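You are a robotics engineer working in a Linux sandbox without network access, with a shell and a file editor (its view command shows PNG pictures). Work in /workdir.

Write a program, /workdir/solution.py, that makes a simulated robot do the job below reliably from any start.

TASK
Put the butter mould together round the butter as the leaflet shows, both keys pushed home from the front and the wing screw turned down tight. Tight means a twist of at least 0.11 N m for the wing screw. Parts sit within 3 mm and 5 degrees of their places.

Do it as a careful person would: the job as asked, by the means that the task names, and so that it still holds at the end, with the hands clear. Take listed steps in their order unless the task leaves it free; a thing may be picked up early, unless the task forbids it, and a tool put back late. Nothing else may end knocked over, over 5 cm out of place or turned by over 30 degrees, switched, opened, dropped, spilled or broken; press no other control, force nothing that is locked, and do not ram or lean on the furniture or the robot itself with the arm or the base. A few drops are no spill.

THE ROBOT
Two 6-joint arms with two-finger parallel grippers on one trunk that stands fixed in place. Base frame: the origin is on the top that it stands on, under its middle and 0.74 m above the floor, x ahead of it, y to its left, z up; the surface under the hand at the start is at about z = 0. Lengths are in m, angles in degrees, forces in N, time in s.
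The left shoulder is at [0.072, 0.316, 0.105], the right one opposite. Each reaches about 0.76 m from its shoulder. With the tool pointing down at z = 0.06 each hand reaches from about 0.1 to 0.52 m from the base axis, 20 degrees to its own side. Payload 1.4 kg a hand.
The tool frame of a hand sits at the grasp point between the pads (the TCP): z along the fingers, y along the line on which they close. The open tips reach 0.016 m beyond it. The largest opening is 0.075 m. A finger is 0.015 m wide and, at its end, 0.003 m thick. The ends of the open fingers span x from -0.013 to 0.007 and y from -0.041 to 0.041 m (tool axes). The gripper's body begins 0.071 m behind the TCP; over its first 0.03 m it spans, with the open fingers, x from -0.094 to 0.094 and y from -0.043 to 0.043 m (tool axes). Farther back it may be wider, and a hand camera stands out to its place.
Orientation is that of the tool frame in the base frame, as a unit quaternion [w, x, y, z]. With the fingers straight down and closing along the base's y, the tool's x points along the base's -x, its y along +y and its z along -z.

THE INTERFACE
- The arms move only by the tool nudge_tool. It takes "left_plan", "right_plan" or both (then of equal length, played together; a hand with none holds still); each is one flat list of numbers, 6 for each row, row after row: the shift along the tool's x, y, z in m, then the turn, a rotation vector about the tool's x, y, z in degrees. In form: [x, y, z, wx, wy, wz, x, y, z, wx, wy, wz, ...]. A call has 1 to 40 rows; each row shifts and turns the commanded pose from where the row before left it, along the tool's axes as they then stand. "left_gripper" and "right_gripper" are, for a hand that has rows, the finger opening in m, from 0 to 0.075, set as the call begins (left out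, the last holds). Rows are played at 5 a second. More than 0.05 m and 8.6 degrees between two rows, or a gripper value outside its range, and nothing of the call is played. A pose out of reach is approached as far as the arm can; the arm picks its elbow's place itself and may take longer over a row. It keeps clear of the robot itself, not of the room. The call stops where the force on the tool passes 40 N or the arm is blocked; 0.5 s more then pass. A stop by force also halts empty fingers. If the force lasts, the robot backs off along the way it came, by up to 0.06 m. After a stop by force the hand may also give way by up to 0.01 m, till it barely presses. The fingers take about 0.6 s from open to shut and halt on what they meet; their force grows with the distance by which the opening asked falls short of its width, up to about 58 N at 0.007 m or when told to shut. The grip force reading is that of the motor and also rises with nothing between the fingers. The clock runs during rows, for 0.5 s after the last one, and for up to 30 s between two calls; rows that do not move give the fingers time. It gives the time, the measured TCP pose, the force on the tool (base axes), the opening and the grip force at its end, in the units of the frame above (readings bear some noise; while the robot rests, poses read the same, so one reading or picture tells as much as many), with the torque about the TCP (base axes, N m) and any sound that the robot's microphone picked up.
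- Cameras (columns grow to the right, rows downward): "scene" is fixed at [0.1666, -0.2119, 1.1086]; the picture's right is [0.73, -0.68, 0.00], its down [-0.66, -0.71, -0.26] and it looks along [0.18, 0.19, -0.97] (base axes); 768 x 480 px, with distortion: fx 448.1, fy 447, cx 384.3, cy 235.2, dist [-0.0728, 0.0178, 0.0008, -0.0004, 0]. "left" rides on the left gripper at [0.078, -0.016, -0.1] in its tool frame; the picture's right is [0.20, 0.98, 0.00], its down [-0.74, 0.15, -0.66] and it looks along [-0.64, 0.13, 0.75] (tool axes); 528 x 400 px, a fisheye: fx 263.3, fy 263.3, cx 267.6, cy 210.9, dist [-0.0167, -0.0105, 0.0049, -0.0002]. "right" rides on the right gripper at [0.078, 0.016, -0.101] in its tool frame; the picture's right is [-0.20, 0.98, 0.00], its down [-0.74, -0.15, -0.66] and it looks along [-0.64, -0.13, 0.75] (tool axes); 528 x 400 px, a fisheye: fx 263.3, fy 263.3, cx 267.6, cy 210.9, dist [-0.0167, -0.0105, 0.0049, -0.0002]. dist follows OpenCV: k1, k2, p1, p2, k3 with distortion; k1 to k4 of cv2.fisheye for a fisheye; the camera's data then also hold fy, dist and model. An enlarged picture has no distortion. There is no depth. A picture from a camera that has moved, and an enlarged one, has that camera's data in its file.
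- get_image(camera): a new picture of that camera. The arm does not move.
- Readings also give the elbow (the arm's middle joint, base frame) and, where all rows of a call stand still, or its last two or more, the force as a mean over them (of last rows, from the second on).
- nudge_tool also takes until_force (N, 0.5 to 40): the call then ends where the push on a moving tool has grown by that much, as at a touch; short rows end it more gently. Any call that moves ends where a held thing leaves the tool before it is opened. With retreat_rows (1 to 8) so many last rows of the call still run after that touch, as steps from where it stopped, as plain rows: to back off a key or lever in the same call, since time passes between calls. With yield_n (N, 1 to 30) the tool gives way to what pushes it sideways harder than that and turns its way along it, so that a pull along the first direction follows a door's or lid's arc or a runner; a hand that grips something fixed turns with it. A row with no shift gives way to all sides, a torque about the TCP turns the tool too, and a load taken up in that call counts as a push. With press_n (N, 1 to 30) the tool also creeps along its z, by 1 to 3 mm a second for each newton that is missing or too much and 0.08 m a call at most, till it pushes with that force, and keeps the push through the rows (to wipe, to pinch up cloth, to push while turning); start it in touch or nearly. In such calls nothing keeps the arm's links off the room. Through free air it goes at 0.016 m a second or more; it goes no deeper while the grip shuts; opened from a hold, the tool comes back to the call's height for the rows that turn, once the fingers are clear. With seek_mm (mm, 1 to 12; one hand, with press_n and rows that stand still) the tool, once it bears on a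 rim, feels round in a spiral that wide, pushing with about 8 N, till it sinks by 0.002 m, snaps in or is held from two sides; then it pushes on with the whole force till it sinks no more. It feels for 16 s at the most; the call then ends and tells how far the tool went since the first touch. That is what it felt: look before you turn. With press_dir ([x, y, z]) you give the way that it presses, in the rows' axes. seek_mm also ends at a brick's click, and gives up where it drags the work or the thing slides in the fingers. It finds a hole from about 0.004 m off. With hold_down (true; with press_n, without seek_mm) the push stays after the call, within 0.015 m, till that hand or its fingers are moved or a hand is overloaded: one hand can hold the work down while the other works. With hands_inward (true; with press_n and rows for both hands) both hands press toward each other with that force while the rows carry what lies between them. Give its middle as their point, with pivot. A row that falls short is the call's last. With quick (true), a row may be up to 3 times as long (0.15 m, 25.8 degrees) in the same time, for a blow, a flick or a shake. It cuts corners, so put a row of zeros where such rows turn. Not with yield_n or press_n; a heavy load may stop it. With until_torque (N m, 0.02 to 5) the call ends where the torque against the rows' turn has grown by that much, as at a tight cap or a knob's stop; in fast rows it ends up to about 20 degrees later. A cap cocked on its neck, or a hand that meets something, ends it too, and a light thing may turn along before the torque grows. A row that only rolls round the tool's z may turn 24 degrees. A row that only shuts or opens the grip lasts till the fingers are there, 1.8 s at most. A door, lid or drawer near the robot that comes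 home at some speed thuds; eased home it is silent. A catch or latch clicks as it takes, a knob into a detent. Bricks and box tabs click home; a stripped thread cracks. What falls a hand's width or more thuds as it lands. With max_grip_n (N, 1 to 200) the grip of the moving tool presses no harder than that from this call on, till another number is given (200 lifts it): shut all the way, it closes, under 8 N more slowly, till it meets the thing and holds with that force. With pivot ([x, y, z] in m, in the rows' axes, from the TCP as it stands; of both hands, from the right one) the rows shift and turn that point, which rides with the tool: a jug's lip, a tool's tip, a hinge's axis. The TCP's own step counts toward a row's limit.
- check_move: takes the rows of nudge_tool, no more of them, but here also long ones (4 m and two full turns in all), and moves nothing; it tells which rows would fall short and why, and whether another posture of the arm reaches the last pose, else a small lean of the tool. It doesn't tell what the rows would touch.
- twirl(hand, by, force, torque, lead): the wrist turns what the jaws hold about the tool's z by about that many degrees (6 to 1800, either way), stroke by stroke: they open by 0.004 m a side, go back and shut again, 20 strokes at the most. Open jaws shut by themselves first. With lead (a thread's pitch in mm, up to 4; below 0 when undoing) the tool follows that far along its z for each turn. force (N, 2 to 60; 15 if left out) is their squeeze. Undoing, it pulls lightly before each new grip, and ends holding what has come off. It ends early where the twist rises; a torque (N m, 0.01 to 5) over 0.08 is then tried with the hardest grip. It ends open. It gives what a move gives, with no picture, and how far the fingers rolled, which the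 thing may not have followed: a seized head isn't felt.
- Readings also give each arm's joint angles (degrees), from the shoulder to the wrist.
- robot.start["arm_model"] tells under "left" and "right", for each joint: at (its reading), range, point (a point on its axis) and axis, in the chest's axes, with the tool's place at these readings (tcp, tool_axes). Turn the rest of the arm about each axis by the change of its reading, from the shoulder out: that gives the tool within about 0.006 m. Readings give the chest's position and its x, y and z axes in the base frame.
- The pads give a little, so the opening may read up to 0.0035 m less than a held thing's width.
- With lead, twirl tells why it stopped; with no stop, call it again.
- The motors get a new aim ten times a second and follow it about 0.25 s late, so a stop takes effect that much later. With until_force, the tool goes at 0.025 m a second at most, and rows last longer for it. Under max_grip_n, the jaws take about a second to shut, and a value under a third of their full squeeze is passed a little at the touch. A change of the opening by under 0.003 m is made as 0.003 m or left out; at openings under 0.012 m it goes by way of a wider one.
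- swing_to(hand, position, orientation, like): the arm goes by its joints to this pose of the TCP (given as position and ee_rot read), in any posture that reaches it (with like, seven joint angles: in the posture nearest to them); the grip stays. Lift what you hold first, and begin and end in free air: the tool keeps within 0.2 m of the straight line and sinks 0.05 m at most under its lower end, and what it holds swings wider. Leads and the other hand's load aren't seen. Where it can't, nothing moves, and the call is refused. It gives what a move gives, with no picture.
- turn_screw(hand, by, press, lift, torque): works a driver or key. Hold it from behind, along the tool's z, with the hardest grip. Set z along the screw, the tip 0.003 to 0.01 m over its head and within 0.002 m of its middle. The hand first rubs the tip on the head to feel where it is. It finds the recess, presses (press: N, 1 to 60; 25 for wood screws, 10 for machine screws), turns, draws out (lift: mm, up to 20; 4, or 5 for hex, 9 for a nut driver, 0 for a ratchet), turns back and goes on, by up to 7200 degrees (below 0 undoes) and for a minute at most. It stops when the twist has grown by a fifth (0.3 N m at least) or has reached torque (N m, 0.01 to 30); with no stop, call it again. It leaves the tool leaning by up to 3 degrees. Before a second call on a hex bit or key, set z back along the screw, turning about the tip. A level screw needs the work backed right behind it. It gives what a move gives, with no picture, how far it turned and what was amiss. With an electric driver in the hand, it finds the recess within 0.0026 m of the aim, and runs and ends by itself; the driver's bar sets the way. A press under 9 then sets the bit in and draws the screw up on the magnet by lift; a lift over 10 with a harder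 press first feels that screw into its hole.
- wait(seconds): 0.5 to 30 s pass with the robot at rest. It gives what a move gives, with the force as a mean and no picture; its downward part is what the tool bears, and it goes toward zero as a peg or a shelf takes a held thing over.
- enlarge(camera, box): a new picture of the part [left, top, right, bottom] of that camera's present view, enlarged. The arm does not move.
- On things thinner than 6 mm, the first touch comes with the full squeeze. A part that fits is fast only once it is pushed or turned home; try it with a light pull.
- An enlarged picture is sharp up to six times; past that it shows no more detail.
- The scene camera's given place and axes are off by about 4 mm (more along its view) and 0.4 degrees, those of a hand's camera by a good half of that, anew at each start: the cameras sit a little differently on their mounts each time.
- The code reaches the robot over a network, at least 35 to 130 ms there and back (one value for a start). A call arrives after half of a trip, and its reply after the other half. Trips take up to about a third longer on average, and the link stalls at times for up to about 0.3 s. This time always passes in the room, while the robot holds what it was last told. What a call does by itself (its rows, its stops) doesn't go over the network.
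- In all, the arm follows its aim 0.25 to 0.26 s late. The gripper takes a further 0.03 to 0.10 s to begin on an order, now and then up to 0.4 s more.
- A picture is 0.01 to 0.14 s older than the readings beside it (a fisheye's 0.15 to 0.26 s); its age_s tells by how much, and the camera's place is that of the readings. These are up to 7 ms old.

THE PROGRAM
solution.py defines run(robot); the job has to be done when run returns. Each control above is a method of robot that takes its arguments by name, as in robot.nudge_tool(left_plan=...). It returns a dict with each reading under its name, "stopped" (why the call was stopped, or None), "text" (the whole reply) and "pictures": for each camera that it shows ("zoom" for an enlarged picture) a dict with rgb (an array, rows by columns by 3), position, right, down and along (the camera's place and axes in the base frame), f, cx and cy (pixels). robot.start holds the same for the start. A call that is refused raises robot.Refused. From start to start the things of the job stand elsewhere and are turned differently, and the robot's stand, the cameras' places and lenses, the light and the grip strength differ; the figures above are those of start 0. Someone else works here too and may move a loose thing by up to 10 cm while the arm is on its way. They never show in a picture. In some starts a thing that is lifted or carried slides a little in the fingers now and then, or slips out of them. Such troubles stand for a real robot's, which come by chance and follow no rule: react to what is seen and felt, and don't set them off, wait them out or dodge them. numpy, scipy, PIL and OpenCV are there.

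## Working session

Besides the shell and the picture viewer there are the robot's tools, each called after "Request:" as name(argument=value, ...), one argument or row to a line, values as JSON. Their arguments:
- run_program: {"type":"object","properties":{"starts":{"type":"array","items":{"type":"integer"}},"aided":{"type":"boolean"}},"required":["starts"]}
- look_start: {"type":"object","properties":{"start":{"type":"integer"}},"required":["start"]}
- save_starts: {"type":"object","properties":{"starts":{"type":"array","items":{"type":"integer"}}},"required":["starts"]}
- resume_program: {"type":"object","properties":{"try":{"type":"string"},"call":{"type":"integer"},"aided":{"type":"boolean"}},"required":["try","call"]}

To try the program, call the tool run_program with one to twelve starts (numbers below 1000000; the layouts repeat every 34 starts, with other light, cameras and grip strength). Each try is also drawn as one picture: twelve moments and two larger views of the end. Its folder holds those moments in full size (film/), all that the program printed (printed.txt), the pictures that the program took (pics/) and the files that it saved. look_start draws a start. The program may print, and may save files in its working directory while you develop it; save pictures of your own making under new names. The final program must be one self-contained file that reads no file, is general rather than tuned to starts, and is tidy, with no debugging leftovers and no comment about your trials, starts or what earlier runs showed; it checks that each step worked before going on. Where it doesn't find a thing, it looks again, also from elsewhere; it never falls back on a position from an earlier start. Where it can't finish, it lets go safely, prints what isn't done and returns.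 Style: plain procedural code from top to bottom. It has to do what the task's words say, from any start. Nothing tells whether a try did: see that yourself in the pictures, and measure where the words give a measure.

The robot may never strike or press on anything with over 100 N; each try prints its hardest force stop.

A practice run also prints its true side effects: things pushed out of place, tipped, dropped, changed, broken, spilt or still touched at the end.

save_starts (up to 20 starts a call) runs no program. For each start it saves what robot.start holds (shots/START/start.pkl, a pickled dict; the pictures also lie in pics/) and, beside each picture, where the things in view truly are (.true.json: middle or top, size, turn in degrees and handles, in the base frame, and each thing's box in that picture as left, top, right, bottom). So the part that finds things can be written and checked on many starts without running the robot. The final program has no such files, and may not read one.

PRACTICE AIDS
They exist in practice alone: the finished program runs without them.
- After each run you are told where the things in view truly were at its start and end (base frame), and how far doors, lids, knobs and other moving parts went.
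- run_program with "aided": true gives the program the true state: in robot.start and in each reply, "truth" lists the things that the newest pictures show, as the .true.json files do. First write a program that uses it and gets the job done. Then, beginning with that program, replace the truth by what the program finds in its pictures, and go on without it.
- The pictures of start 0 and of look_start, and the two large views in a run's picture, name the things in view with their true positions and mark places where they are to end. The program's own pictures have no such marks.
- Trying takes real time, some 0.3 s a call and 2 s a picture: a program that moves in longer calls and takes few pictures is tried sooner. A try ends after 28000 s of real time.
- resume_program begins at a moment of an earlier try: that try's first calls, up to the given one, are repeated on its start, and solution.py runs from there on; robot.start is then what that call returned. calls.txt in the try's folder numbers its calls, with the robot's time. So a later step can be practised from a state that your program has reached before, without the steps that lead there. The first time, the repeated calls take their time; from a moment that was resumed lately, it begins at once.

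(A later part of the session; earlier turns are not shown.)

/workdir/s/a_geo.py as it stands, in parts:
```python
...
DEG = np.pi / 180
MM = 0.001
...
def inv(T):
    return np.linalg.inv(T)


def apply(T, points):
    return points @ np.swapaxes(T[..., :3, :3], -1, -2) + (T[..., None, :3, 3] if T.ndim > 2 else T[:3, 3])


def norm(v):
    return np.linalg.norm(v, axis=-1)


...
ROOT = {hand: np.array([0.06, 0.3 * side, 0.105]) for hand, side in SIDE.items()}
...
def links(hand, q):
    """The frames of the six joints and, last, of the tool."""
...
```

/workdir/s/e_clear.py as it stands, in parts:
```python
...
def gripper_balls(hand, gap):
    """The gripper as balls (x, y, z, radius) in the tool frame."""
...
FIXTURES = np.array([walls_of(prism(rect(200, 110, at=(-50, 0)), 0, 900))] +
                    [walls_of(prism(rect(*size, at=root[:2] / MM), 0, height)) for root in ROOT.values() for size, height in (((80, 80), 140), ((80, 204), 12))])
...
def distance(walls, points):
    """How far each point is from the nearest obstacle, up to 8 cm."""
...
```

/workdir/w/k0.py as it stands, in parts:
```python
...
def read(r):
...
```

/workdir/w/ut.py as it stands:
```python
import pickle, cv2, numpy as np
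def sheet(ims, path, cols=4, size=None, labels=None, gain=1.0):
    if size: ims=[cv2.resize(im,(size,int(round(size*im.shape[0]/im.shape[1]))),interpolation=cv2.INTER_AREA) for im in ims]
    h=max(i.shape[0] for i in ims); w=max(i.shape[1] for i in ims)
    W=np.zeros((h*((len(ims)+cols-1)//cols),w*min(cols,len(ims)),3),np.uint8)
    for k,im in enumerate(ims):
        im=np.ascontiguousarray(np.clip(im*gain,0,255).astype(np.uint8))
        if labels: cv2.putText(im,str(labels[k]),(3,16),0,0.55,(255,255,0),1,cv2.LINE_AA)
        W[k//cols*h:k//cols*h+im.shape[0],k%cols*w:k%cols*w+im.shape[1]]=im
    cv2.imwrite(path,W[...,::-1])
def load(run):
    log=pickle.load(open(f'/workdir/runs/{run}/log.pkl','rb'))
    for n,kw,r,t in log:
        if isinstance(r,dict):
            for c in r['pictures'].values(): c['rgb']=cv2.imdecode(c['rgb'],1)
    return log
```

```bash
cd /workdir && cat s/j_moves.py
```

```text
# ---------------------------------------------------------------- picking up and putting down

def check_sight(thing, least=0.55):
    if thing['match'] < least or thing['edges'] < 12:
        (thing['on'] if 'on' in thing and thing['on']['match'] < 0.5 else thing)['lost'] = True
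        raise Trouble(f"the {thing['kind']} is not where it was")


def shut(hand, width, force):
    """Shuts the fingers on something this wide."""
    for _ in range(4):
        before = ARMS[hand]['gap']
        set_fingers(hand, 0, force)
        if ARMS[hand]['gap'] < width + 0.001 or before - ARMS[hand]['gap'] < 0.0005:
            break
    if not width - 0.005 < ARMS[hand]['gap'] < width + 0.005:
        raise Trouble(f"the {hand} fingers shut to {ARMS[hand]['gap'] / MM:.0f} mm on a thing of {width / MM:.0f} mm")


def approach(hand, thing, grip, opening, above, loose=0.0):
    """Brings the open fingers round a thing, looking at it on the way down."""
    park(OTHER[hand])
    travel(hand, upright_enough(hand, shift(z=above + 0.05) @ thing['pose'] @ grip), UP, opening)
    look(hand, thing, True, loose)
    check_sight(thing)
    trim(hand)
    for _ in range(4):
        q = upright_enough(hand, shift(z=above) @ thing['pose'] @ grip)
        arrive(hand, q, UP)
        look(hand, thing, False, loose / 3)
        check_sight(thing)
        trim(hand)
        if norm((tool(hand) - thing['pose'] @ grip)[:3, 3] - above * UP) < 1.3 * MM:
            break
    slide(hand, thing['pose'] @ grip, 0.03)


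def draw_back(hand):
    """Draws a held key out of its tenon, if it is in one."""
    key = ARMS[hand]['load']
    if key and key['kind'] == 'key' and 0.125 < key['pose'][2, 3] < 0.14:
        move_by(hand, -0.045 * key['pose'][:3, 1], 0.02)


def pick(hand, part, grip):
    arm, kind = ARMS[hand], PARTS[part['kind']]
    top = apply(part['pose'], SHAPES[part['kind']]['corners'])[:, 2].max()
    approach(hand, part, grip, kind['opening'], top - (part['pose'] @ grip)[2, 3] + 0.023, 1.5 * ('on' in part or part['kind'] == 'butter'))
    shut(hand, kind['width'], kind['force'])
    carrier = part.pop('on', None)
    arm['load'] = part
    arm['held'] = arm['seat'] = turn('x', np.arcsin(grip[2, 1])) @ inv(grip)
    part.update(match=1.0, squeezed=arm['gap'] / kind['width'] if part['kind'] == 'butter' else 1)
    draw_back(hand)
    move_by(hand, 0.02 * UP, 0.03)
    move_by(hand, (0.075 if carrier else 0.04) * UP, 0.08)
    look(hand)
    check_sight(part, 0.45)


def load_to(hand, pose):
    """The pose of the tool that puts its load at this pose."""
    return pose @ inv(ARMS[hand]['held'])


def let_go(hand, rise=0.06):
    arm = ARMS[hand]
    part = arm['load']
    part.update(pose=tool(hand) @ arm['held'], squeezed=1)
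    arm['load'] = None
    set_fingers(hand, PARTS[part['kind']]['width'] + 0.008)
    move_by(hand, 0.02 * UP, 0.03)
    move_by(hand, (rise - 0.02) * UP, 0.08)


def set_down(hand, pose):
    """Sets the load down at a free spot."""
    part = ARMS[hand]['load']
    under = [thing for thing in standing() if distance(WALLS[thing['kind']] @ inv(thing['pose']), pose[:3, 3] - 2 * MM * UP) < 0]
    travel(hand, upright_enough(hand, load_to(hand, shift(z=0.035) @ pose)), UP)
    if under:
        root = group_of(under[0])[0]
        relative = inv(root['pose']) @ pose
        look(hand, root, True)
        pose = root['pose'] @ relative
    else:
        look(hand)
    trim(hand)
    arrive(hand, upright_enough(hand, load_to(hand, shift(z=0.012) @ pose)), UP)
    slide(hand, load_to(hand, shift(z=-0.002 if under else -0.004) @ pose), 0.015)
    let_go(hand)
    part['pose'] = pose


def empty_hands():
    """Sets down whatever a hand holds."""
    for hand, arm in ARMS.items():
        if arm['load']:
            set_down(hand, spot_for_load(hand))


def relay(part, onward, keep_out=()):
    hand, grip, pose = choose_relay(part, onward, keep_out)
    pick(hand, part, grip)
    set_down(hand, pose)


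# ---------------------------------------------------------------- putting a part in its place

def align(hand, guide, place, away, tolerance, looking=True):
    """Moves the load till the pictures, else the readings, show it at this place, given in the guide's frame; the way in counts less."""
    part = ARMS[hand]['load']
    for _ in range(6):
        arrive(hand, upright_enough(hand, load_to(hand, guide['pose'] @ place)), guide['pose'][:3, :3] @ away)
        if looking:
            look(hand, guide)
            check_sight(guide, 0.45)
            check_sight(part, 0.4)
        trim(hand)
        if norm(load_miss(hand, guide, place) * (1 - 0.8 * np.abs(away))).max() < tolerance:
            return


def load_miss(hand, guide, place):
    """How far each corner of the load is from this place, in the guide's axes."""
    return misplacement(ARMS[hand]['load']['kind'], tool(hand) @ ARMS[hand]['held'], guide['pose'] @ place) @ place[:3, :3].T


def feed(hand, guide, place, start, end, bear):
    """Slides the load from one shift off its place to the other, a little at a time, till it is held up."""
    way, length = guide['pose'][:3, :3] @ unit(end - start), norm(end - start)
    for share in np.linspace(0, 1, int(length / 0.009) + 2)[1:]:
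        offset = start + share * (end - start) - np.interp(share, (0.45, 0.75), (bear, 0)) * UP
        slide(hand, load_to(hand, guide['pose'] @ shift(*offset) @ place), 0.012)
        if (forward(hand, ARMS[hand]['aim']) - tool(hand))[:3, 3] @ way > 0.004 + 2 * bear:
            return


def let_go_height(hand, pose, task):
    """How far above this pose the load has to be let go for the fingers to keep clear."""
    heights = np.linspace(*task['let_go'], 14)
    balls = releasing_balls(hand, task['kind'])
    spare = distance(obstacles(standing()), apply(load_to(hand, shift(z=heights) @ pose), balls[:, :3])) - balls[:, 3]
    return heights[np.argmax(np.r_[spare.min(1)[:-1] > 2.5 * MM, True])]


def insert(hand, guide, place, task):
    """Puts the load in its place, given in the guide's frame; where it catches, draws back and aims anew."""
    rng = np.random.default_rng(0)
    hover, near, away = task['hover'], task['near'], unit(np.sign(task['hover']))
    way_out = np.eye(3)[np.abs(near).argmax()] * np.sign(near)
    beside = task['beside'] * SIDE[hand] * (place @ inv(ARMS[hand]['held']))[:3, 1]
    park(OTHER[hand])
    over = guide['pose'] @ shift(*hover + beside) @ place
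    for rise in (0.17 - over[2, 3], 0) if over[2, 3] < 0.13 else (0,):
        travel(hand, upright_enough(hand, load_to(hand, shift(z=rise) @ guide['pose'] @ shift(*hover + beside) @ place)), UP)
        look(hand, guide, True)
        check_sight(guide, 0.45)
    trim(hand)
    align(hand, guide, shift(*hover + beside) @ place, UP, 3 * MM)
    slide(hand, load_to(hand, guide['pose'] @ shift(*near + beside + (hover - near) * (0.4, 0.4, 0.15)) @ place))
    for attempt in range(6):
        aside = np.cross(way_out, rng.normal(size=3)) * 0.3 * MM * attempt
        if task['beside']:
            align(hand, guide, shift(*near + beside) @ place, away, 1.2 * MM)
        align(hand, guide, shift(*near + aside) @ place, away, 0.6 * MM, not task['beside'])
        height = let_go_height(hand, guide['pose'] @ place, task)
        feed(hand, guide, place, way_out * (near @ way_out) + aside, way_out * height + aside, task['bear'])
        if (load_miss(hand, guide, place) @ way_out).max() < height + 0.012:
            look(hand, guide)
            if (load_miss(hand, guide, place) @ way_out).max() < max(height, 0) + 0.0025:
                return
        slide(hand, load_to(hand, guide['pose'] @ shift(*near) @ place), 0.03)
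    raise Trouble(f"the {task['name']} does not go in")


def seated(hand, part, base, task):
    """Whether a picture shows the part in its place."""
    look(hand, part, False, 2.0)
    check_sight(part, 0.45)
    miss = min((misplacement(part['kind'], part['pose'], base['pose'] @ place) for place in task['places']), key=lambda miss: norm(miss).max())
    return norm(miss).max() < 0.005 and (part['kind'] != 'key' or abs(miss[:, 1].mean()) < 0.002)


def fetch(part, base, task):
    """Gets the part into a hand that can put it in its place, by way of free spots if need be."""
    for hand, arm in ARMS.items():
        if arm['load'] is part and placing_merits(hand, part, base, task, inv(arm['held'])[None]).max() > 0:
            return hand
    empty_hands()
    for _ in range(4):
        onward = onward_merits(part, base, task)
        choice = choose_grip(part, onward)
        if choice:
            pick(choice[0], part, choice[1])
            return choice[0]
        relay(part, onward)
    raise Trouble(f"no grip takes the {task['name']} to its place")


def next_part(base, task):
    """Of two like parts the one in hand comes first, then one that is already on the base, then one that can go there straight."""
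    parts = unplaced(task['kind'])
    return max(parts, key=lambda part: (any(arm['load'] is part for arm in ARMS.values()), part.get('on') is base,
                                        choose_grip(part, onward_merits(part, base, task)) is not None))


def fit_part(base, task):
    part = next_part(base, task)
    hand = fetch(part, base, task)
    merit = placing_merits(hand, part, base, task, inv(ARMS[hand]['held'])[None])[:, 0]
    if part['kind'] == 'screw':
        start_screw(hand, base, task, merit > min(0, merit.max() - 1e-6))
    else:
        place = task['places'][merit.argmax()]
        insert(hand, base, place, task)
        let_go(hand)
        part.update(on=base, pose=base['pose'] @ place)
        if not seated(hand, part, base, task):
            raise Trouble(f"the {task['name']} does not sit in its place")
        part['pose'] = base['pose'] @ place
    part['task'] = task['name']


# ---------------------------------------------------------------- the wing screw

PITCH = 0.002
FREE_TWISTS = [0.09]


def helix(hand, bar, T, angles):
    """The postures that turn the tool from this pose clockwise about the bar's hole, as far as the joints allow."""
    q = joints_for(hand, bar['pose'] @ shift(z=-PITCH * angles / (2 * np.pi)) @ turn('z', -angles) @ inv(bar['pose']) @ T)
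    return q[np.cumprod(room(hand, q) > 1.2 * DEG) > 0]


def start_screw(hand, base, task, usable):
    """Sets the screw into the bar's hole, turned so that the same grip can give it its first part of a turn."""
    arm, bar, places = ARMS[hand], of_kind('bar')[0], base['pose'] @ task['places'][usable]
    screw, angles = arm['load'], np.arange(0, 100, 5) * DEG

    def first_turn(T):
        q = helix(hand, bar, T, angles)
        return q[np.cumprod(clearance(hand, q, balls_of(hand)[:len(gripper_balls(hand, 0))], obstacles(standing())) > 3 * MM) > 0]

    place = max(places, key=lambda place: len(first_turn(load_to(hand, place))) + joint_room(hand, [load_to(hand, shift(*task['near']) @ place)]) / (2 * DEG))
    insert(hand, bar, inv(bar['pose']) @ place, task)
    play(hand, [arm['aim'], *first_turn(forward(hand, arm['aim']))])
    let_go(hand)
    screw['on'] = base
    look(hand, screw, False, 2.0)
    check_sight(screw, 0.45)
    if screw_height(screw, bar) > 0.014 or (screw['pose'][:3, 2] @ UP) < np.cos(8 * DEG):
        raise Trouble('the wing screw has not taken')


def screw_height(screw, bar):
    """How high the screw's tip is over the bar's underside."""
    return (inv(bar['pose']) @ screw['pose'])[2, 3]


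def stroke(hand, bar, sweep):
    """Turns the gripped screw by this angle, in small strides once the twist rises; True when it stands against its stop."""
    q = helix(hand, bar, forward(hand, ARMS[hand]['aim']), np.arange(0, sweep, 2 * DEG))
    k, twist = 0, 0.0
    while k < len(q) - 1 and twist < 0.33:
        k = min(k + (1 if twist > 0.07 else 6), len(q) - 1)
        reading = play(hand, [q[k]])[hand + '_wrist_torque'][2]
        twist = reading - np.median(FREE_TWISTS)
        FREE_TWISTS.append(reading)
    return twist >= 0.33


def tighten(base):
    """Turns the screw down by half turns, taking the wing anew for each, till it is tight."""
    screw, bar = of_kind('screw')[0], of_kind('bar')[0]
    hand = max(SIDE, key=lambda hand: turning_room(hand, bar['pose']))
    arm, at = ARMS[hand], None
    for _ in range(20):
        middle = turning_poses(hand, bar['pose'], 0.0)
        start = wrap(2 * (yaw_of(screw['pose']) + np.pi / 2 - yaw_of(middle) - 15 * DEG)) / 2 + 15 * DEG
        screw['pose'] = bar['pose'] @ shift(z=screw_height(screw, bar)) @ turn('z', yaw_of(screw['pose']) - yaw_of(bar['pose']))
        if at is None:
            approach(hand, screw, inv(screw['pose']) @ turning_poses(hand, bar['pose'], start), 0.072, 0.045, 1.0)
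        else:
            back = upright_enough(hand, turning_poses(hand, bar['pose'], np.linspace(at, start, 24)))
            play(hand, [*back, back[-1]])
            look(hand, screw, True, 1.0)
            check_sight(screw, 0.45)
            slide(hand, turning_poses(hand, bar['pose'], start))
        shut(hand, PARTS['screw']['width'], 200)
        held = inv(tool(hand)) @ screw['pose']
        tight = stroke(hand, bar, start + 91 * DEG)
        screw['pose'], at = tool(hand) @ held, wrap(yaw_of(tool(hand)) - yaw_of(middle))
        set_fingers(hand, 0.072)
        if tight:
            move_by(hand, 0.05 * UP)
            look(hand, screw, True, 1.0)
            check_sight(screw, 0.45)
            if screw_height(screw, bar) > -0.002:
                raise Trouble('the wing screw binds before it is down')
            return
    raise Trouble('the wing screw does not get tight')


# ---------------------------------------------------------------- sliding the base to where the hands can work on it

def drag(hand, base, grip, way):
    """Takes the base by a post and slides it through these poses."""
    arm = ARMS[hand]
    approach(hand, base, grip, 0.075, 0.085)
    shut(hand, 0.0317 if abs(grip[1, 1]) > 0.5 else 0.0239, 200)
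    held = inv(tool(hand)) @ base['pose']
    q = upright_enough(hand, shift(z=0.001) @ np.array(way) @ grip)
    q[1:-1] = (q[:-2] + 2 * q[1:-1] + q[2:]) / 4
    play(hand, paced(hand, [arm['aim'], *q[1:]], 0.06))
    for _ in range(2):
        trim(hand, 8 * DEG)
        play(hand, [arm['aim']] * 2)
    arm.update(sag=np.zeros(6), pull=np.zeros(6))
    play(hand, [arm['q']] * 2)
    base['pose'] = level(tool(hand) @ held)
    set_fingers(hand, 0.075)
    move_by(hand, 0.1 * UP, 0.08)
    look(hand, base, True)
    check_sight(base)


def arrange_base(base):
    for _ in range(10):
        way = plan_base(base)
        if not way:
            return
        empty_hands()
        part = in_the_way(base, way)
        if part:
            relay(part, np.ones((2, len(PARTS[part['kind']]['grips']))), [dict(kind='base', pose=pose) for pose, _ in way])
        else:
            first = way[0][1]
            count = next((k for k, (_, grip) in enumerate(way) if grip != first), len(way))
            drag(list(SIDE)[first // 8], base, POST_GRIPS[first % 8], [pose for pose, _ in way[:count]])
```

```bash
cd /workdir && cat s/k_recover.py s/y_run.py s/z_log.py mk w/ed.py w/env.py
```

```text
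# ---------------------------------------------------------------- looking again, and recovering from trouble

WANTED = {'base': 1, 'rack': 1, 'pattern': 1, 'butter': 1, 'press': 1, 'bar': 1, 'key': 2, 'screw': 1}


def viewpoint(target, views):
    """A hand and a clear posture whose camera looks down at the target, from another side than these views."""
    rng, options = np.random.default_rng(len(views)), []
    for hand, arm in ARMS.items():
        q = rng.uniform(np.array([-100, -45, -45, 30, -45, -105]) * DEG, np.array([100, 50, 40, 83, 45, 105]) * DEG, (20000, 6))
        eye = forward(hand, q) @ arm['mount']
        seen, at = apply(inv(eye), target[None])[:, 0], eye[:, :3, 3]
        cost = 3 * norm(unit(seen) - (0, -0.35, 0.94)) + 4 * np.abs(norm(seen) - 0.33) + 1.5 * (1 - unit(at - target)[:, 2]) + 0.15 * np.abs(q - arm['aim']).max(1)
        cost += sum(np.exp(-norm(at - view['pose'][:3, 3]) / 0.08) for view in views) + 2 * bool(arm['load'])
        best = np.argsort(cost)[:150]
        best = best[clearance(hand, q[best], balls_of(hand), obstacles(standing()), 0.15) > 0.03]
        options += [(cost[k], hand, q[k]) for k in best[:1]]
    if not options:
        raise Trouble('there is no clear place to look from')
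    return min(options, key=lambda option: option[0])[1:]


def search(kind, scene, around=None, attitudes=(UPRIGHT,)):
    """Looks for a thing round a spot and then all over the table, till two pictures agree; gives the thing or None, and the pictures."""
    targets = [] if around is None else [(np.r_[around, 0], np.r_[around, 0.2])] * 4
    views, sightings = [], []
    targets += [(np.array([x, y, 0]), None) for y in (0.45, 0.15, -0.15, -0.45) for x in (0.2, 0.48)]
    while targets and len(views) < 18:
        target, near = targets.pop(0)
        hand, q = viewpoint(target, views)
        park(OTHER[hand])
        travel(hand, q, UP)
        views.append(picture(hand))
        thing = spot(kind, views[-1:], scene, attitudes, near)
        if thing:
            same = [other for other in sightings if norm(middle_of(other) - middle_of(thing)) < 0.03]
            if same:
                return max(same + [thing], key=lambda thing: thing['match']), views
            sightings.append(thing)
            targets.insert(0, (middle_of(thing), np.r_[middle_of(thing)[:2], 0.06]))
    return None, views


def refind(thing):
    """Finds a thing that has been moved or dropped, with all that stands on it."""
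    thing.pop('on', None)
    group, kind = group_of(thing), thing['kind']
    members = [inv(thing['pose']) @ member['pose'] for member in group]
    if len(group) > 1:
        kind = 'group'
        SHAPES[kind] = shape('wood', [pr for member, T in zip(group, members) for pr in placed(SHAPES[member['kind']]['prisms'], T)])
    scene = [other for other in THINGS if not any(other is member for member in group)]
    found, _ = search(kind, scene, thing['pose'][:2, 3], ATTITUDES.get(kind, (UPRIGHT,)))
    if not found:
        raise Trouble(f"the {thing['kind']} cannot be found")
    if thing['kind'] == 'base' and found['pose'][:3, 0] @ thing['pose'][:3, 0] < 0:
        found['pose'] = found['pose'] @ turn('z', np.pi)
    for member, T in zip(group, members):
        member['pose'] = found['pose'] @ T
    thing['sited'] = False


def find_missing():
    """Searches for each thing that the survey did not show."""
    for kind, count in WANTED.items():
        while len(of_kind(kind)) < count:
            thing, views = search('full rack' if kind == 'rack' else kind, THINGS, None, ATTITUDES.get(kind, (UPRIGHT,)))
            if not thing:
                raise Trouble(f'the {kind} cannot be found')
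            take_in(thing, views)


def recover():
    """Gets the hands clear and finds what is lost."""
    for hand, arm in ARMS.items():
        part = arm['load']
        if part and arm['gap'] < PARTS[part['kind']]['width'] - 0.007:
            part.update(lost=True, pose=shift(*tool(hand)[:2, 3]), squeezed=1)
            arm['load'] = None
        if part and arm['load']:
            part.pop('lost', None)
        if tool(hand)[2, 3] < 0.19:
            if not arm['load']:
                set_fingers(hand, min(0.075, arm['gap'] + 0.012))
            draw_back(hand)
            move_by(hand, (0.2 - tool(hand)[2, 3]) * UP)
    for thing in THINGS:
        if thing.get('lost'):
            refind(thing)
            del thing['lost']


def persist(action, *arguments):
    """Does a thing; after a trouble, recovers and tries again."""
    for attempt in range(6):
        try:
            if attempt:
                recover()
            return action(*arguments)
        except (Trouble, ROBOT['robot'].Refused) as trouble:
            last = trouble
    raise Trouble(str(last))


# ---------------------------------------------------------------- the job

def do_step(base, task):
    if not base.get('sited') and not done(STEPS[7]):
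        arrange_base(base)
        base['sited'] = True
    fit_part(base, task)


def finish():
    base = of_kind('base')[0]
    for task in STEPS:
        if not done(task):
            persist(do_step, base, task)
    persist(tighten, base)


def withdraw():
    """Sets down what the hands hold and takes them clear of everything."""
    for thing in THINGS:
        thing.pop('lost', None)
    for action in (recover, empty_hands, lambda: park('left'), lambda: park('right')):
        try:
            persist(action)
        except Trouble as trouble:
            print('While withdrawing:', trouble)


def run(robot):
    begin(robot)
    try:
        persist(survey)
        persist(find_missing)
        finish()
    except Trouble as trouble:
        left = [task['name'] for task in STEPS if not done(task)] + ['tightening the wing screw']
        print(f"Stopped because {trouble}. Not done: {', '.join(left)}.")
    withdraw()


# dev only: records every call for offline replay, traces the main functions
import pickle as _pickle, time as _time, traceback as _tb, copy as _copy, os as _os
_trace = open('trace.txt', 'w')
_L = {'grip': np.eye(4)}
def _say(*a):
    print(f"{len(_L['r'].log) - 1:4d}", *a, file=_trace, flush=True)
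def _fmt(P): return f"({P[0,3]*1e3:.1f},{P[1,3]*1e3:.1f},{P[2,3]*1e3:.1f},{yaw_of(P)/DEG:.1f})"
def _state():
    return _copy.deepcopy((ARMS, THINGS))
class _Logged:
    def __init__(self, robot):
        self._robot, self.start, self.Refused, self.log = robot, robot.start, robot.Refused, [('start', {}, self._pack(robot.start), 0)]
        self.t0 = _time.time()
    def _pack(self, r):
        r = dict(r)
        r['pictures'] = {k: dict(v, rgb=cv2.imencode('.jpg', v['rgb'], [1, 97])[1]) for k, v in (r.get('pictures') or {}).items()}
        return r
    def __getattr__(self, name):
        def call(**kw):
            try:
                r = getattr(self._robot, name)(**kw)
            except self.Refused as e:
                self.log.append((name, kw, str(e), _time.time() - self.t0)); _say('REFUSED', name, e); raise
            self.log.append((name, kw, self._pack(r), _time.time() - self.t0))
            if r.get('stopped'): _say('STOPPED', r['stopped'])
            if r.get('sound') or r.get('sounds'): _say('SOUND', r.get('sound') or r.get('sounds'))
            return r
        return call
_states = []
def _wrap(name, before=None, after=None):
    f = globals()[name]
    def g(*a, **k):
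        if before: before(*a, **k)
        try:
            r = f(*a, **k)
        except Trouble as e:
            if not getattr(e, 'told', 0): _say('TROUBLE', name, e); e.told = 1
            raise
        if after: after(r, *a, **k)
        return r
    globals()[name] = g
def _look_before(hand, subject=None, *a, **k):
    _L['before'] = (len(_L['r'].log), _state(), [t is subject for t in THINGS].index(True) if subject else None, hand, a, k); _L['tool'] = inv(tool(hand)) @ subject['pose'] if subject else None
def _look_after(views, hand, subject=None, *a, **k):
    _states.append(_L['before'] + (_state(),))
    arm = ARMS[hand]; o = f"  look {hand[0]}"
    if subject:
        d = (inv(tool(hand)) @ subject['pose'] @ inv(_L['tool']))
        at = apply(_L['tool'], SHAPES[subject['kind']]['body'].mean(0))
        o += f" {subject['kind']} m{subject['match']:.2f}/{subject['edges']} shift {np.round((apply(d, at) - at) / MM, 1)}"
    if arm['load']:
        o += f" | load m{arm['load']['match']:.2f}/{arm['load']['edges']}"
        if 'goal' in _L and subject:
            d = step_of(inv(subject['pose'] @ _L['goal']) @ arm['load']['pose']); o += f" off {np.round(d[:3] / MM, 1)} {np.round(d[3:] / DEG, 1)}"
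        else: d = step_of(_L['grip'] @ arm['held']); o += f" slip {np.round(d[:3] / MM, 1)} {np.round(d[3:] / DEG, 1)}"
    elif subject and 'on' in subject and subject['on']['kind'] == 'base':
        o += ' at ' + _fmt(inv(subject['on']['pose']) @ subject['pose'])
    _say(o)
def _pick(hand, part, grip):
    _L['grip'] = grip; _L.pop('goal', None)
    _say('pick', hand, part['kind'], _fmt(part['pose']), 'grip', np.round(grip[:3, 3] / MM), 'tilt', round(np.arcsin(grip[2, 0]) / DEG), 'lean', round(np.arcsin(grip[2, 1]) / DEG))
_wrap('look', _look_before, _look_after)
_wrap('pick', _pick)
_wrap('measure_mount', None, lambda r, hand: _say('mount', step_of(ARMS[hand]['mount'] @ inv(ARMS[hand]['given_mount'])) * np.r_[[1e3] * 3, [1 / DEG] * 3]))
_wrap('survey', None, lambda r: _say('survey', *[t['kind'] + _fmt(t['pose']) + f"{t.get('match', 0):.2f}" for t in THINGS], ARMS['left']['usual'] / DEG, ARMS['right']['usual'] / DEG))
_wrap('drag', lambda hand, base, grip, way: _say('drag', hand, _fmt(way[0]), '->', _fmt(way[-1])), lambda r, hand, base, *a: _say('  base at', _fmt(base['pose'])))
_wrap('set_down', lambda hand, pose: _say('set_down', _fmt(pose)))
_wrap('insert', lambda hand, guide, place, task: (_L.update(goal=place), _say('insert', task['name'])))
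_wrap('feed', None, lambda r, hand, *a: _say('  feed', np.round((forward(hand, ARMS[hand]['aim']) - tool(hand))[:3, 3] / MM, 1)))
_wrap('shut', None, lambda r, hand, *a: _say('  gap', round(ARMS[hand]['gap'] / MM, 1)))
_wrap('route'); _wrap('play'); _wrap('fit_part'); _wrap('fetch'); _wrap('arrange_base'); _wrap('start_screw')
def _mark(name):
    while name in _marks: name += '+'
    _say('STEP', name); snapshot(name)
_wrap('do_step', lambda base, task: _mark(task['name'])); _wrap('tighten', lambda base: _mark('tighten')); _wrap('recover', lambda: _mark('recover'))
_wrap('search', lambda kind, *a: _say('search', kind), lambda r, *a: _say('  found', r[0] and (_fmt(r[0]['pose']), round(r[0]['match'], 2)), len(r[1])))
_wrap('stroke', None, lambda r, *a: _say('  stroke', r, FREE_TWISTS[-4:]))
_wrap('lettering', None, lambda r, *a: _say('lettering', round(r, 3)))
_wrap('refind'); _wrap('find_missing')
_marks = {}
def snapshot(name): _marks[name] = (len(_L['r'].log) - 1 + _L.get('first', 0), _state())
def _resume(robot):
    (A, T), table = _pickle.load(open(_RESUME[0], 'rb'))[0][_RESUME[1]][1], _pickle.load(open(_RESUME[0], 'rb'))[1]
    _L['first'] = _pickle.load(open(_RESUME[0], 'rb'))[0][_RESUME[1]][0]
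    ROBOT['robot'] = robot; THINGS[:] = T; TABLE.update(table)
    for h in SIDE: ARMS[h].clear(); ARMS[h].update(A[h])
    try: finish()
    except Trouble as e: print('GAVE UP', e)
    withdraw()
_RESUME = None
_run = run
def run(robot):
    np.set_printoptions(precision=2, suppress=True, linewidth=200)
    r = _L['r'] = _Logged(robot)
    try:
        (_resume if _RESUME else _run)(r)
    except Exception as e:
        print('CRASH', repr(e), '|', ' > '.join(f'{f.name}:{f.lineno}' for f in _tb.extract_tb(e.__traceback__) if f.name != 'g'))
    finally:
        snapshot('end'); _pickle.dump((_marks, TABLE), open('marks.pkl', 'wb'))
        _pickle.dump(r.log, open('log.pkl', 'wb')); _pickle.dump((_states, TABLE), open('states.pkl', 'wb'))
        print('calls', len(r.log), 'real s', round(_time.time() - r.t0), 'cpu', round(_time.process_time()))
#!/bin/sh
cd /workdir; cat s/[a-y]_*.py > solution.py; [ "$1" = final ] || cat s/z_log.py >> solution.py
if [ "$1" = resume ]; then echo "_RESUME = ('/workdir/runs/$2/marks.pkl', '$3')" >> solution.py; [ -n "$4" ] && cat $4 >> solution.py; python3 -c "import pickle; print('call', pickle.load(open('runs/$2/marks.pkl','rb'))[0]['$3'][0])"; fi
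python3 -m pyflakes solution.py 2>/dev/null; python3 -m py_compile solution.py
import sys
def ed(f, *pairs):
    p='/workdir/s/'+f+'.py'; s=open(p).read()
    for a,b in zip(pairs[::2],pairs[1::2]):
        assert s.count(a)==1,(f,s.count(a),a[:70]); s=s.replace(a,b)
    open(p,'w').write(s)
import time,sys,glob
for f in sorted(glob.glob('/workdir/s/[a-x]_*.py'))+['/workdir/w/ut.py','/workdir/w/dv.py']: exec(compile(open(f).read(),f,'exec'))
np.set_printoptions(precision=2, suppress=True, linewidth=200)
def err(t,tr):
    k={'full rack':'rack'}.get(t['kind'],t['kind'])
    c=[u for u in tr if u['kind']==k]
    if not c: return '?'
    at=middle_of(t) if k!='leaflet' else t['pose'][:3,3]
    u=min(c,key=lambda u:norm(at[:2]-u['centre'][:2])); d=norm(at[:2]-u['centre'][:2])*1e3
    a=wrap(yaw_of(t['pose'])-yaw_of(u['pose']))/DEG
    if k not in('key','rack','leaflet','base'): a=(a+90)%180-90
    return ('!!' if d>25 or abs(a)>10 else '')+f"{d:.0f}/{a:.0f}/{t.get('match',0):.2f}/{t.get('colour',0):.1f}"
class Rep:
    Refused=KeyError
    def __init__(s,log): s.log=log; s.start=log[0][2]
def survey_views(run):
    log=load(run); R=Rep(log); THINGS.clear()
    for a in ARMS.values(): a['offset']=np.zeros(6)
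    begin(R); V=[]
    for n,kw,r,t in log[1:]:
        if n=='nudge_tool' and isinstance(r,dict): take_readings(r)
        elif n=='get_image' and kw['camera']!='scene': R.get_image=lambda camera:r; V.append(picture(kw['camera']))
        if len(V)==8: break
    return V
def replay(run):
    global LOG,STATES
    LOG=load(run); STATES,T=pickle.load(open(f'/workdir/runs/{run}/states.pkl','rb')); TABLE.update(T)
def restore(st):
    A,T=copy.deepcopy(st); THINGS[:]=T
    for h in SIDE: ARMS[h].clear(); ARMS[h].update(A[h])
import copy
def state_at(call): return [s for s in STATES if s[0]<=call][-1]
def feed_from(n):
    R=Rep(LOG); ROBOT['robot']=R; R.get_image=lambda camera:copy.deepcopy(LOG[n][2]); R.enlarge=lambda **k:copy.deepcopy(LOG[n+1][2])
def relook(call):
    n,before,k,hand,a,kw,after=state_at(call); restore(before); feed_from(n); subject=THINGS[k] if k is not None else None
    return look(hand,subject,*a,**kw),subject,hand
def shown(call,both=True):
    n,before,k,hand,a,kw,after=state_at(call); restore(after); feed_from(n); v=picture(hand); z=enlarged(v,np.zeros((1,3)))
    things=([THINGS[k]]+([THINGS[k]['on']] if 'on' in THINGS[k] else []) if k is not None else [])+([ARMS[hand]['load']] if ARMS[hand]['load'] else [])
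    return [overlay(w,things,THINGS) for w in ([v,z] if both else [z])]
```

```bash
cd /workdir && cat w/t31.py w/t13.py w/t23.py tr; python3 w/t23.py 029_start0 029_start4 029_start5 029_start6 | cut -c1-900
```

```text
exec(open('/workdir/w/env.py').read())
import re, collections
out=pickle.load(open('runs/030_start0/probe.pkl','rb')); cnt=collections.Counter(); B=[]; OK=[]
for hand,way,text in out:
    m=re.search(r'\(row (\d+): ([^;]*);',text)
    if not m: cnt['ok']+=1; OK+=[(hand,q) for q in way[8:]]; continue
    cnt[m[2]]+=1; k=int(m[1])-1
    OK+=[(hand,q) for q in way[8:k]]
    if k>8: B.append((hand,way[k],m[2]))
print(cnt)
def parts(hand,q):
    fr=links(hand,q); b=gripper_balls(hand,0.075); P=apply(fr[6],b[:,:3])
    d=[(distance(FIXTURES[k:k+1],P)-b[:,3]).min() for k in (0,1 if hand=='left' else 3)]
    ua=apply(inv(fr[1]),P); ua[:,2]-=np.clip(ua[:,2],0,.264); u=(norm(ua)-b[:,3])
    return np.r_[d,u.min()-0.05,clearance(hand,q,b,FIXTURES,-1)]/MM, b[u.argmin(),:3]/MM
R=[(parts(h,q),h,q,why) for h,q,why in B]
for (d,w),h,q,why in sorted(R,key=lambda r:-r[0][0][-1])[:40]: print(h[0],np.round(d),np.round(w),np.round(q/DEG),np.round(forward(h,q)[:3,3]/MM),why[-12:])
pickle.dump((B,OK),open('w/probe2.pkl','wb'))
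exec(open('/workdir/w/env.py').read())
def world(i):
    THINGS[:]=[dict(kind=t['kind'],pose=t['pose'] if not t['tilt'] else flat(*t['centre'][:2],yaw_of(t['pose']))@resting('screw',LYING_SCREW)) for t in truth(i) if t['kind'] not in('side','end') and (t['kind']!='screw' or t['tilt'] or t['pose'][2,3]<.003)]
    rack=of_kind('rack')[0]
    for kind,y,_ in RACK_SLOTS+(() if of_kind('screw') else (('screw',80.7,0),)): THINGS.append(dict(kind=kind,pose=rack['pose']@shift(0,y*MM,.005),on=rack))
    ys=[t['pose'][1,3] for t in THINGS]; L=of_kind('leaflet')[0]['pose']
    TABLE['inland']=np.clip(np.minimum(np.minimum(CELLS[...,0]+.1,L[0,3]+.06-CELLS[...,0]),np.minimum(CELLS[...,1]-min(min(ys)-.08,-.45),max(max(ys)+.2,.56)-CELLS[...,1])),0,9)
def fmt(P): return f"({P[0,3]*1e3:.0f},{P[1,3]*1e3:.0f},{yaw_of(P)/DEG:.0f})"
if __name__=='__main__':
  for i in map(int,sys.argv[1:]):
    world(i); base=of_kind('base')[0]; t0=time.time()
    try: way=plan_base(base)
    except Trouble as e: print(i,e); continue
    t1=time.time()-t0
    legs=[g for n,(p,g) in enumerate(way) if n==0 or way[n-1][1]!=g]
    o=f"{i} {fmt(base['pose'])}->{fmt(way[-1][0]) if way else ''} n{len(way)} legs{legs} {t1:.0f}s "
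    for n in range(4):
        t=way and in_the_way(base,way)
        if not t: break
        o+=' move '+t['kind']
        try: t['pose']=choose_relay(t,np.ones((2,len(PARTS[t['kind']]['grips']))),[dict(kind='base',pose=p) for p,g in way])[2]
        except Trouble: o+='(!!)'; break
    o+='|'
    if way: base['pose']=way[-1][0]
    for task in STEPS:
        c=[t for t in of_kind(task['kind']) if t.get('on') is not base]
        if not c: continue
        part=c[0]; o+=' '+task['kind'][:3]+':'
        try:
          for n in range(4):
            onward=onward_merits(part,base,task); ch=choose_grip(part,onward)
            if ch: o+=ch[0][0].upper(); break
            h,g,p=choose_relay(part,onward); o+=h[0]+(f'{p[2,3]*1e3:.0f}' if part['kind']=='butter' else ''); part['pose']=p; part.pop('on',None)
        except Trouble as e: o+='!!'
        part.update(on=base,pose=base['pose']@task['places'][0],task=task['name'])
    print(o,f'{time.time()-t0:.0f}s',flush=True)
exec(open('/workdir/w/env.py').read())
import re
for run in sys.argv[1:]:
    log=load(run)
    for l in open(f'runs/{run}/trace.txt'):
        if 'stroke True' in l:
            c=int(l.split()[0]); h='left' if 'left_plan' in log[c][1] else 'right'; out=[]
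            k=c
            while h+'_gripper' not in log[k][1]: k-=1
            for n,kw,r,t in log[k:c+2]:
                out.append(f"{yaw_of(tool_as_read(r,h))/DEG:.0f}:{r[h+'_wrist_torque'][2]:.2f}")
            print(run,' '.join(out)); print('   F',[log[j][2][h+'_wrist_force'] for j in (k,(k+c)//2,c-3,c)])
#!/bin/sh
# tr RUN N : last N lines of a trace
tail -n ${2:-12} /workdir/runs/$1/trace.txt | cut -c1-170 | sed 's/look //; s/  */ /g; s/\[ /[/g; s/ \]/]/g'
029_start0 -96:-0.07 -108:0.12 -121:0.09 -133:0.04 -144:0.10 -156:0.13 -168:0.25 -169:0.19 -171:0.30 -173:0.26 -175:0.28 -177:0.30 -179:0.32 -179:0.59 178:0.06
   F [[1.2, -0.3, 0.2], [-1.3, 1.7, -0.3], [3.2, -0.4, 1.9], [-0.3, 0.8, -0.2]]
029_start4 -120:-0.05 -132:0.10 -144:0.13 -155:0.09 -167:0.09 -179:0.20 179:0.20 177:0.22 175:0.24 174:0.23 172:0.24 170:0.28 168:0.24 166:0.27 164:0.35 164:0.59 161:0.08
   F [[1.5, -0.5, 0.2], [-3.2, 2.8, 0.9], [-3.9, 3.4, 0.6], [-2.3, 1.8, -0.1]]
029_start5 -146:-0.02 -157:0.19 -159:0.19 -161:0.21 -163:0.23 -165:0.24 -167:0.16 -178:0.38 -180:0.37 178:0.34 176:0.35 174:0.35 172:0.32 170:0.30 168:0.32 166:0.36 164:0.33 162:0.31 160:0.35 158:0.37 157:0.39 154:0.41 152:0.39 150:0.45 148:0.06
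   F [[0.1, -1.5, 0.4], [-3.4, 4.0, 0.3], [-2.5, 4.6, -0.6], [-2.4, 3.0, 0.4]]
029_start5 151:0.03 139:0.10 128:0.16 117:0.26 115:0.27 113:0.31 111:0.35 109:0.36 107:0.33 105:0.30 103:0.34 101:0.36 100:0.36 98:0.57 95:0.09
   F [[1.4, -0.4, 3.7], [0.6, -0.3, -0.6], [3.1, -3.1, 0.6], [-0.7, 1.5, -3.4]]
029_start6 -99:-0.04 -111:0.10 -123:0.11 -135:0.10 -147:0.11 -158:0.15 -170:0.26 -172:0.29 -173:0.30 -175:0.29 -177:0.25 -178:0.63 179:0.03
   F [[-0.8, -0.3, -0.1], [-4.3, 1.0, 0.3], [-3.4, 0.8, -1.0], [-7.0, 1.3, -0.2]]
```

```bash
cd /workdir && cat > w/t32.py <<'E'
exec(open('/workdir/w/env.py').read())
B,OK=pickle.load(open('w/probe2.pkl','rb'))
OK=OK[::3]
def feats(hand,q):
    fr=links(hand,q); b=gripper_balls(hand,0.075); P=apply(fr[6],b[:,:3])
    ua=apply(inv(fr[1]),P); ua[:,2]-=np.clip(ua[:,2],0,.264); u=(norm(ua)-b[:,3]).min()
    r=P-ROOT[hand]; r[:,2]-=np.clip(r[:,2],-.105,0.0); c=(norm(r)-b[:,3]).min()
    box=(distance(FIXTURES[[1 if hand=='left' else 3]],P)-b[:,3]).min()
    tr=(distance(FIXTURES[:1],P)-b[:,3]).min()
    return u,c,box,tr,P[:,2].min()
FB=np.array([feats(h,q) for h,q,_ in B])/MM; FO=np.array([feats(h,q) for h,q in OK])/MM
kb=FB[:,4]>-5; ko=FO[:,4]>-5
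FB=FB[kb]; FO=FO[ko]; print(len(FB),len(FO))
for ru in (50,60,65,70,75):
  for rc in (0,60,70,80,90):
    for bx in (0,15):
      cl=lambda F:np.minimum.reduce([F[:,0]-ru,F[:,1]-rc,F[:,2]-bx,F[:,3]])
      print(ru,rc,bx,'missed',(cl(FB)>2.5).sum(),'lost %.3f'%(cl(FO)<2.5).mean(), end=' | ')
  print()
print(feats('left',np.array([-12,-32,52,68,14,-103])*DEG))
E
python3 w/t32.py
```

```text
104 1924
50 0 0 missed 15 lost 0.166 | 50 0 15 missed 12 lost 0.173 | 50 60 0 missed 14 lost 0.166 | 50 60 15 missed 12 lost 0.174 | 50 70 0 missed 12 lost 0.173 | 50 70 15 missed 11 lost 0.178 | 50 80 0 missed 5 lost 0.190 | 50 80 15 missed 5 lost 0.190 | 50 90 0 missed 4 lost 0.228 | 50 90 15 missed 4 lost 0.228 | 
60 0 0 missed 8 lost 0.198 | 60 0 15 missed 8 lost 0.199 | 60 60 0 missed 8 lost 0.198 | 60 60 15 missed 8 lost 0.199 | 60 70 0 missed 8 lost 0.198 | 60 70 15 missed 8 lost 0.199 | 60 80 0 missed 4 lost 0.203 | 60 80 15 missed 4 lost 0.203 | 60 90 0 missed 4 lost 0.237 | 60 90 15 missed 4 lost 0.237 | 
65 0 0 missed 4 lost 0.215 | 65 0 15 missed 4 lost 0.215 | 65 60 0 missed 4 lost 0.215 | 65 60 15 missed 4 lost 0.215 | 65 70 0 missed 4 lost 0.215 | 65 70 15 missed 4 lost 0.215 | 65 80 0 missed 4 lost 0.217 | 65 80 15 missed 4 lost 0.217 | 65 90 0 missed 4 lost 0.242 | 65 90 15 missed 4 lost 0.242 | 
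70 0 0 missed 4 lost 0.240 | 70 0 15 missed 4 lost 0.240 | 70 60 0 missed 4 lost 0.240 | 70 60 15 missed 4 lost 0.240 | 70 70 0 missed 4 lost 0.240 | 70 70 15 missed 4 lost 0.240 | 70 80 0 missed 4 lost 0.240 | 70 80 15 missed 4 lost 0.240 | 70 90 0 missed 4 lost 0.247 | 70 90 15 missed 4 lost 0.247 | 
75 0 0 missed 3 lost 0.264 | 75 0 15 missed 3 lost 0.264 | 75 60 0 missed 3 lost 0.264 | 75 60 15 missed 3 lost 0.264 | 75 70 0 missed 3 lost 0.264 | 75 70 15 missed 3 lost 0.264 | 75 80 0 missed 3 lost 0.264 | 75 80 15 missed 3 lost 0.264 | 75 90 0 missed 3 lost 0.265 | 75 90 15 missed 3 lost 0.265 | 
(np.float64(0.04790423489253108), np.float64(0.06775812080858451), np.float64(0.027319572865962982), np.float64(0.04899999821186066), np.float64(0.059417657488326586))
```

```bash
cd /workdir && for d in runs/029_start*; do grep -B1 -A4 "STOPPED" $d/trace.txt | grep -v "  look" | cut -c1-150 | sed "s|^|${d#runs/029_} |"; done | head -60; grep -h "slip \[" runs/029*/trace.txt | awk -F'slip' '{print $2}' | tr -d '[]' | awk '{m=sqrt($1*$1+$2*$2+$3*$3); if (m>5) n++; t++} END {print n, t}'
```

```text
start17  290   gap 9.0
start17  292 STOPPED stopped in row 4 (left hand): the held thing left the tool; the commanded pose is now the measured one
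start17  293 TROUBLE play the left arm stopped: stopped in row 4 (left hand): the held thing left the tool; the commanded pose is now the measured one
start17  293 STEP recover
start17  295 search end
start17  322   found None 12
start2  684 STOPPED stopped in row 3 (left hand): the force on the tool passed its limit at 40 N (the readings are from after the stop); the commanded pose i
start2  685 TROUBLE play the left arm stopped: stopped in row 3 (left hand): the force on the tool passed its limit at 40 N (the readings are from after the 
start2  685 STEP recover+++
start2  686 STEP butter++++
start2  686 set_down (248.2,104.7,43.9,24.1)
start2 --
start2  770 STOPPED stopped in row 5 (left hand): the force on the tool passed its limit at 40 N (the readings are from after the stop); the commanded pose i
start2  771 TROUBLE play the left arm stopped: stopped in row 5 (left hand): the force on the tool passed its limit at 40 N (the readings are from after the 
start2  771 STEP recover++++
start2  772 STEP butter+++++
start2  772 set_down (249.6,106.3,43.9,99.1)
start7   36   gap 53.3
start7   38 STOPPED stopped in row 3 (left hand): the held thing left the tool; the commanded pose is now the measured one
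start7   39 TROUBLE play the left arm stopped: stopped in row 3 (left hand): the held thing left the tool; the commanded pose is now the measured one
start7   39 STEP recover
start7   41 search bar
start7   46   found ('(183.4,115.5,0.0,66.7)', np.float64(0.87)) 2
start7 --
start7  125   gap 51.5
start7  127 STOPPED stopped in row 3 (left hand): the held thing left the tool; the commanded pose is now the measured one
start7  128 TROUBLE play the left arm stopped: stopped in row 3 (left hand): the held thing left the tool; the commanded pose is now the measured one
start7  128 STEP recover+
start7  130 search pattern
start7  135   found ('(390.9,99.5,0.0,-91.2)', np.float64(0.87)) 2
13 129
```

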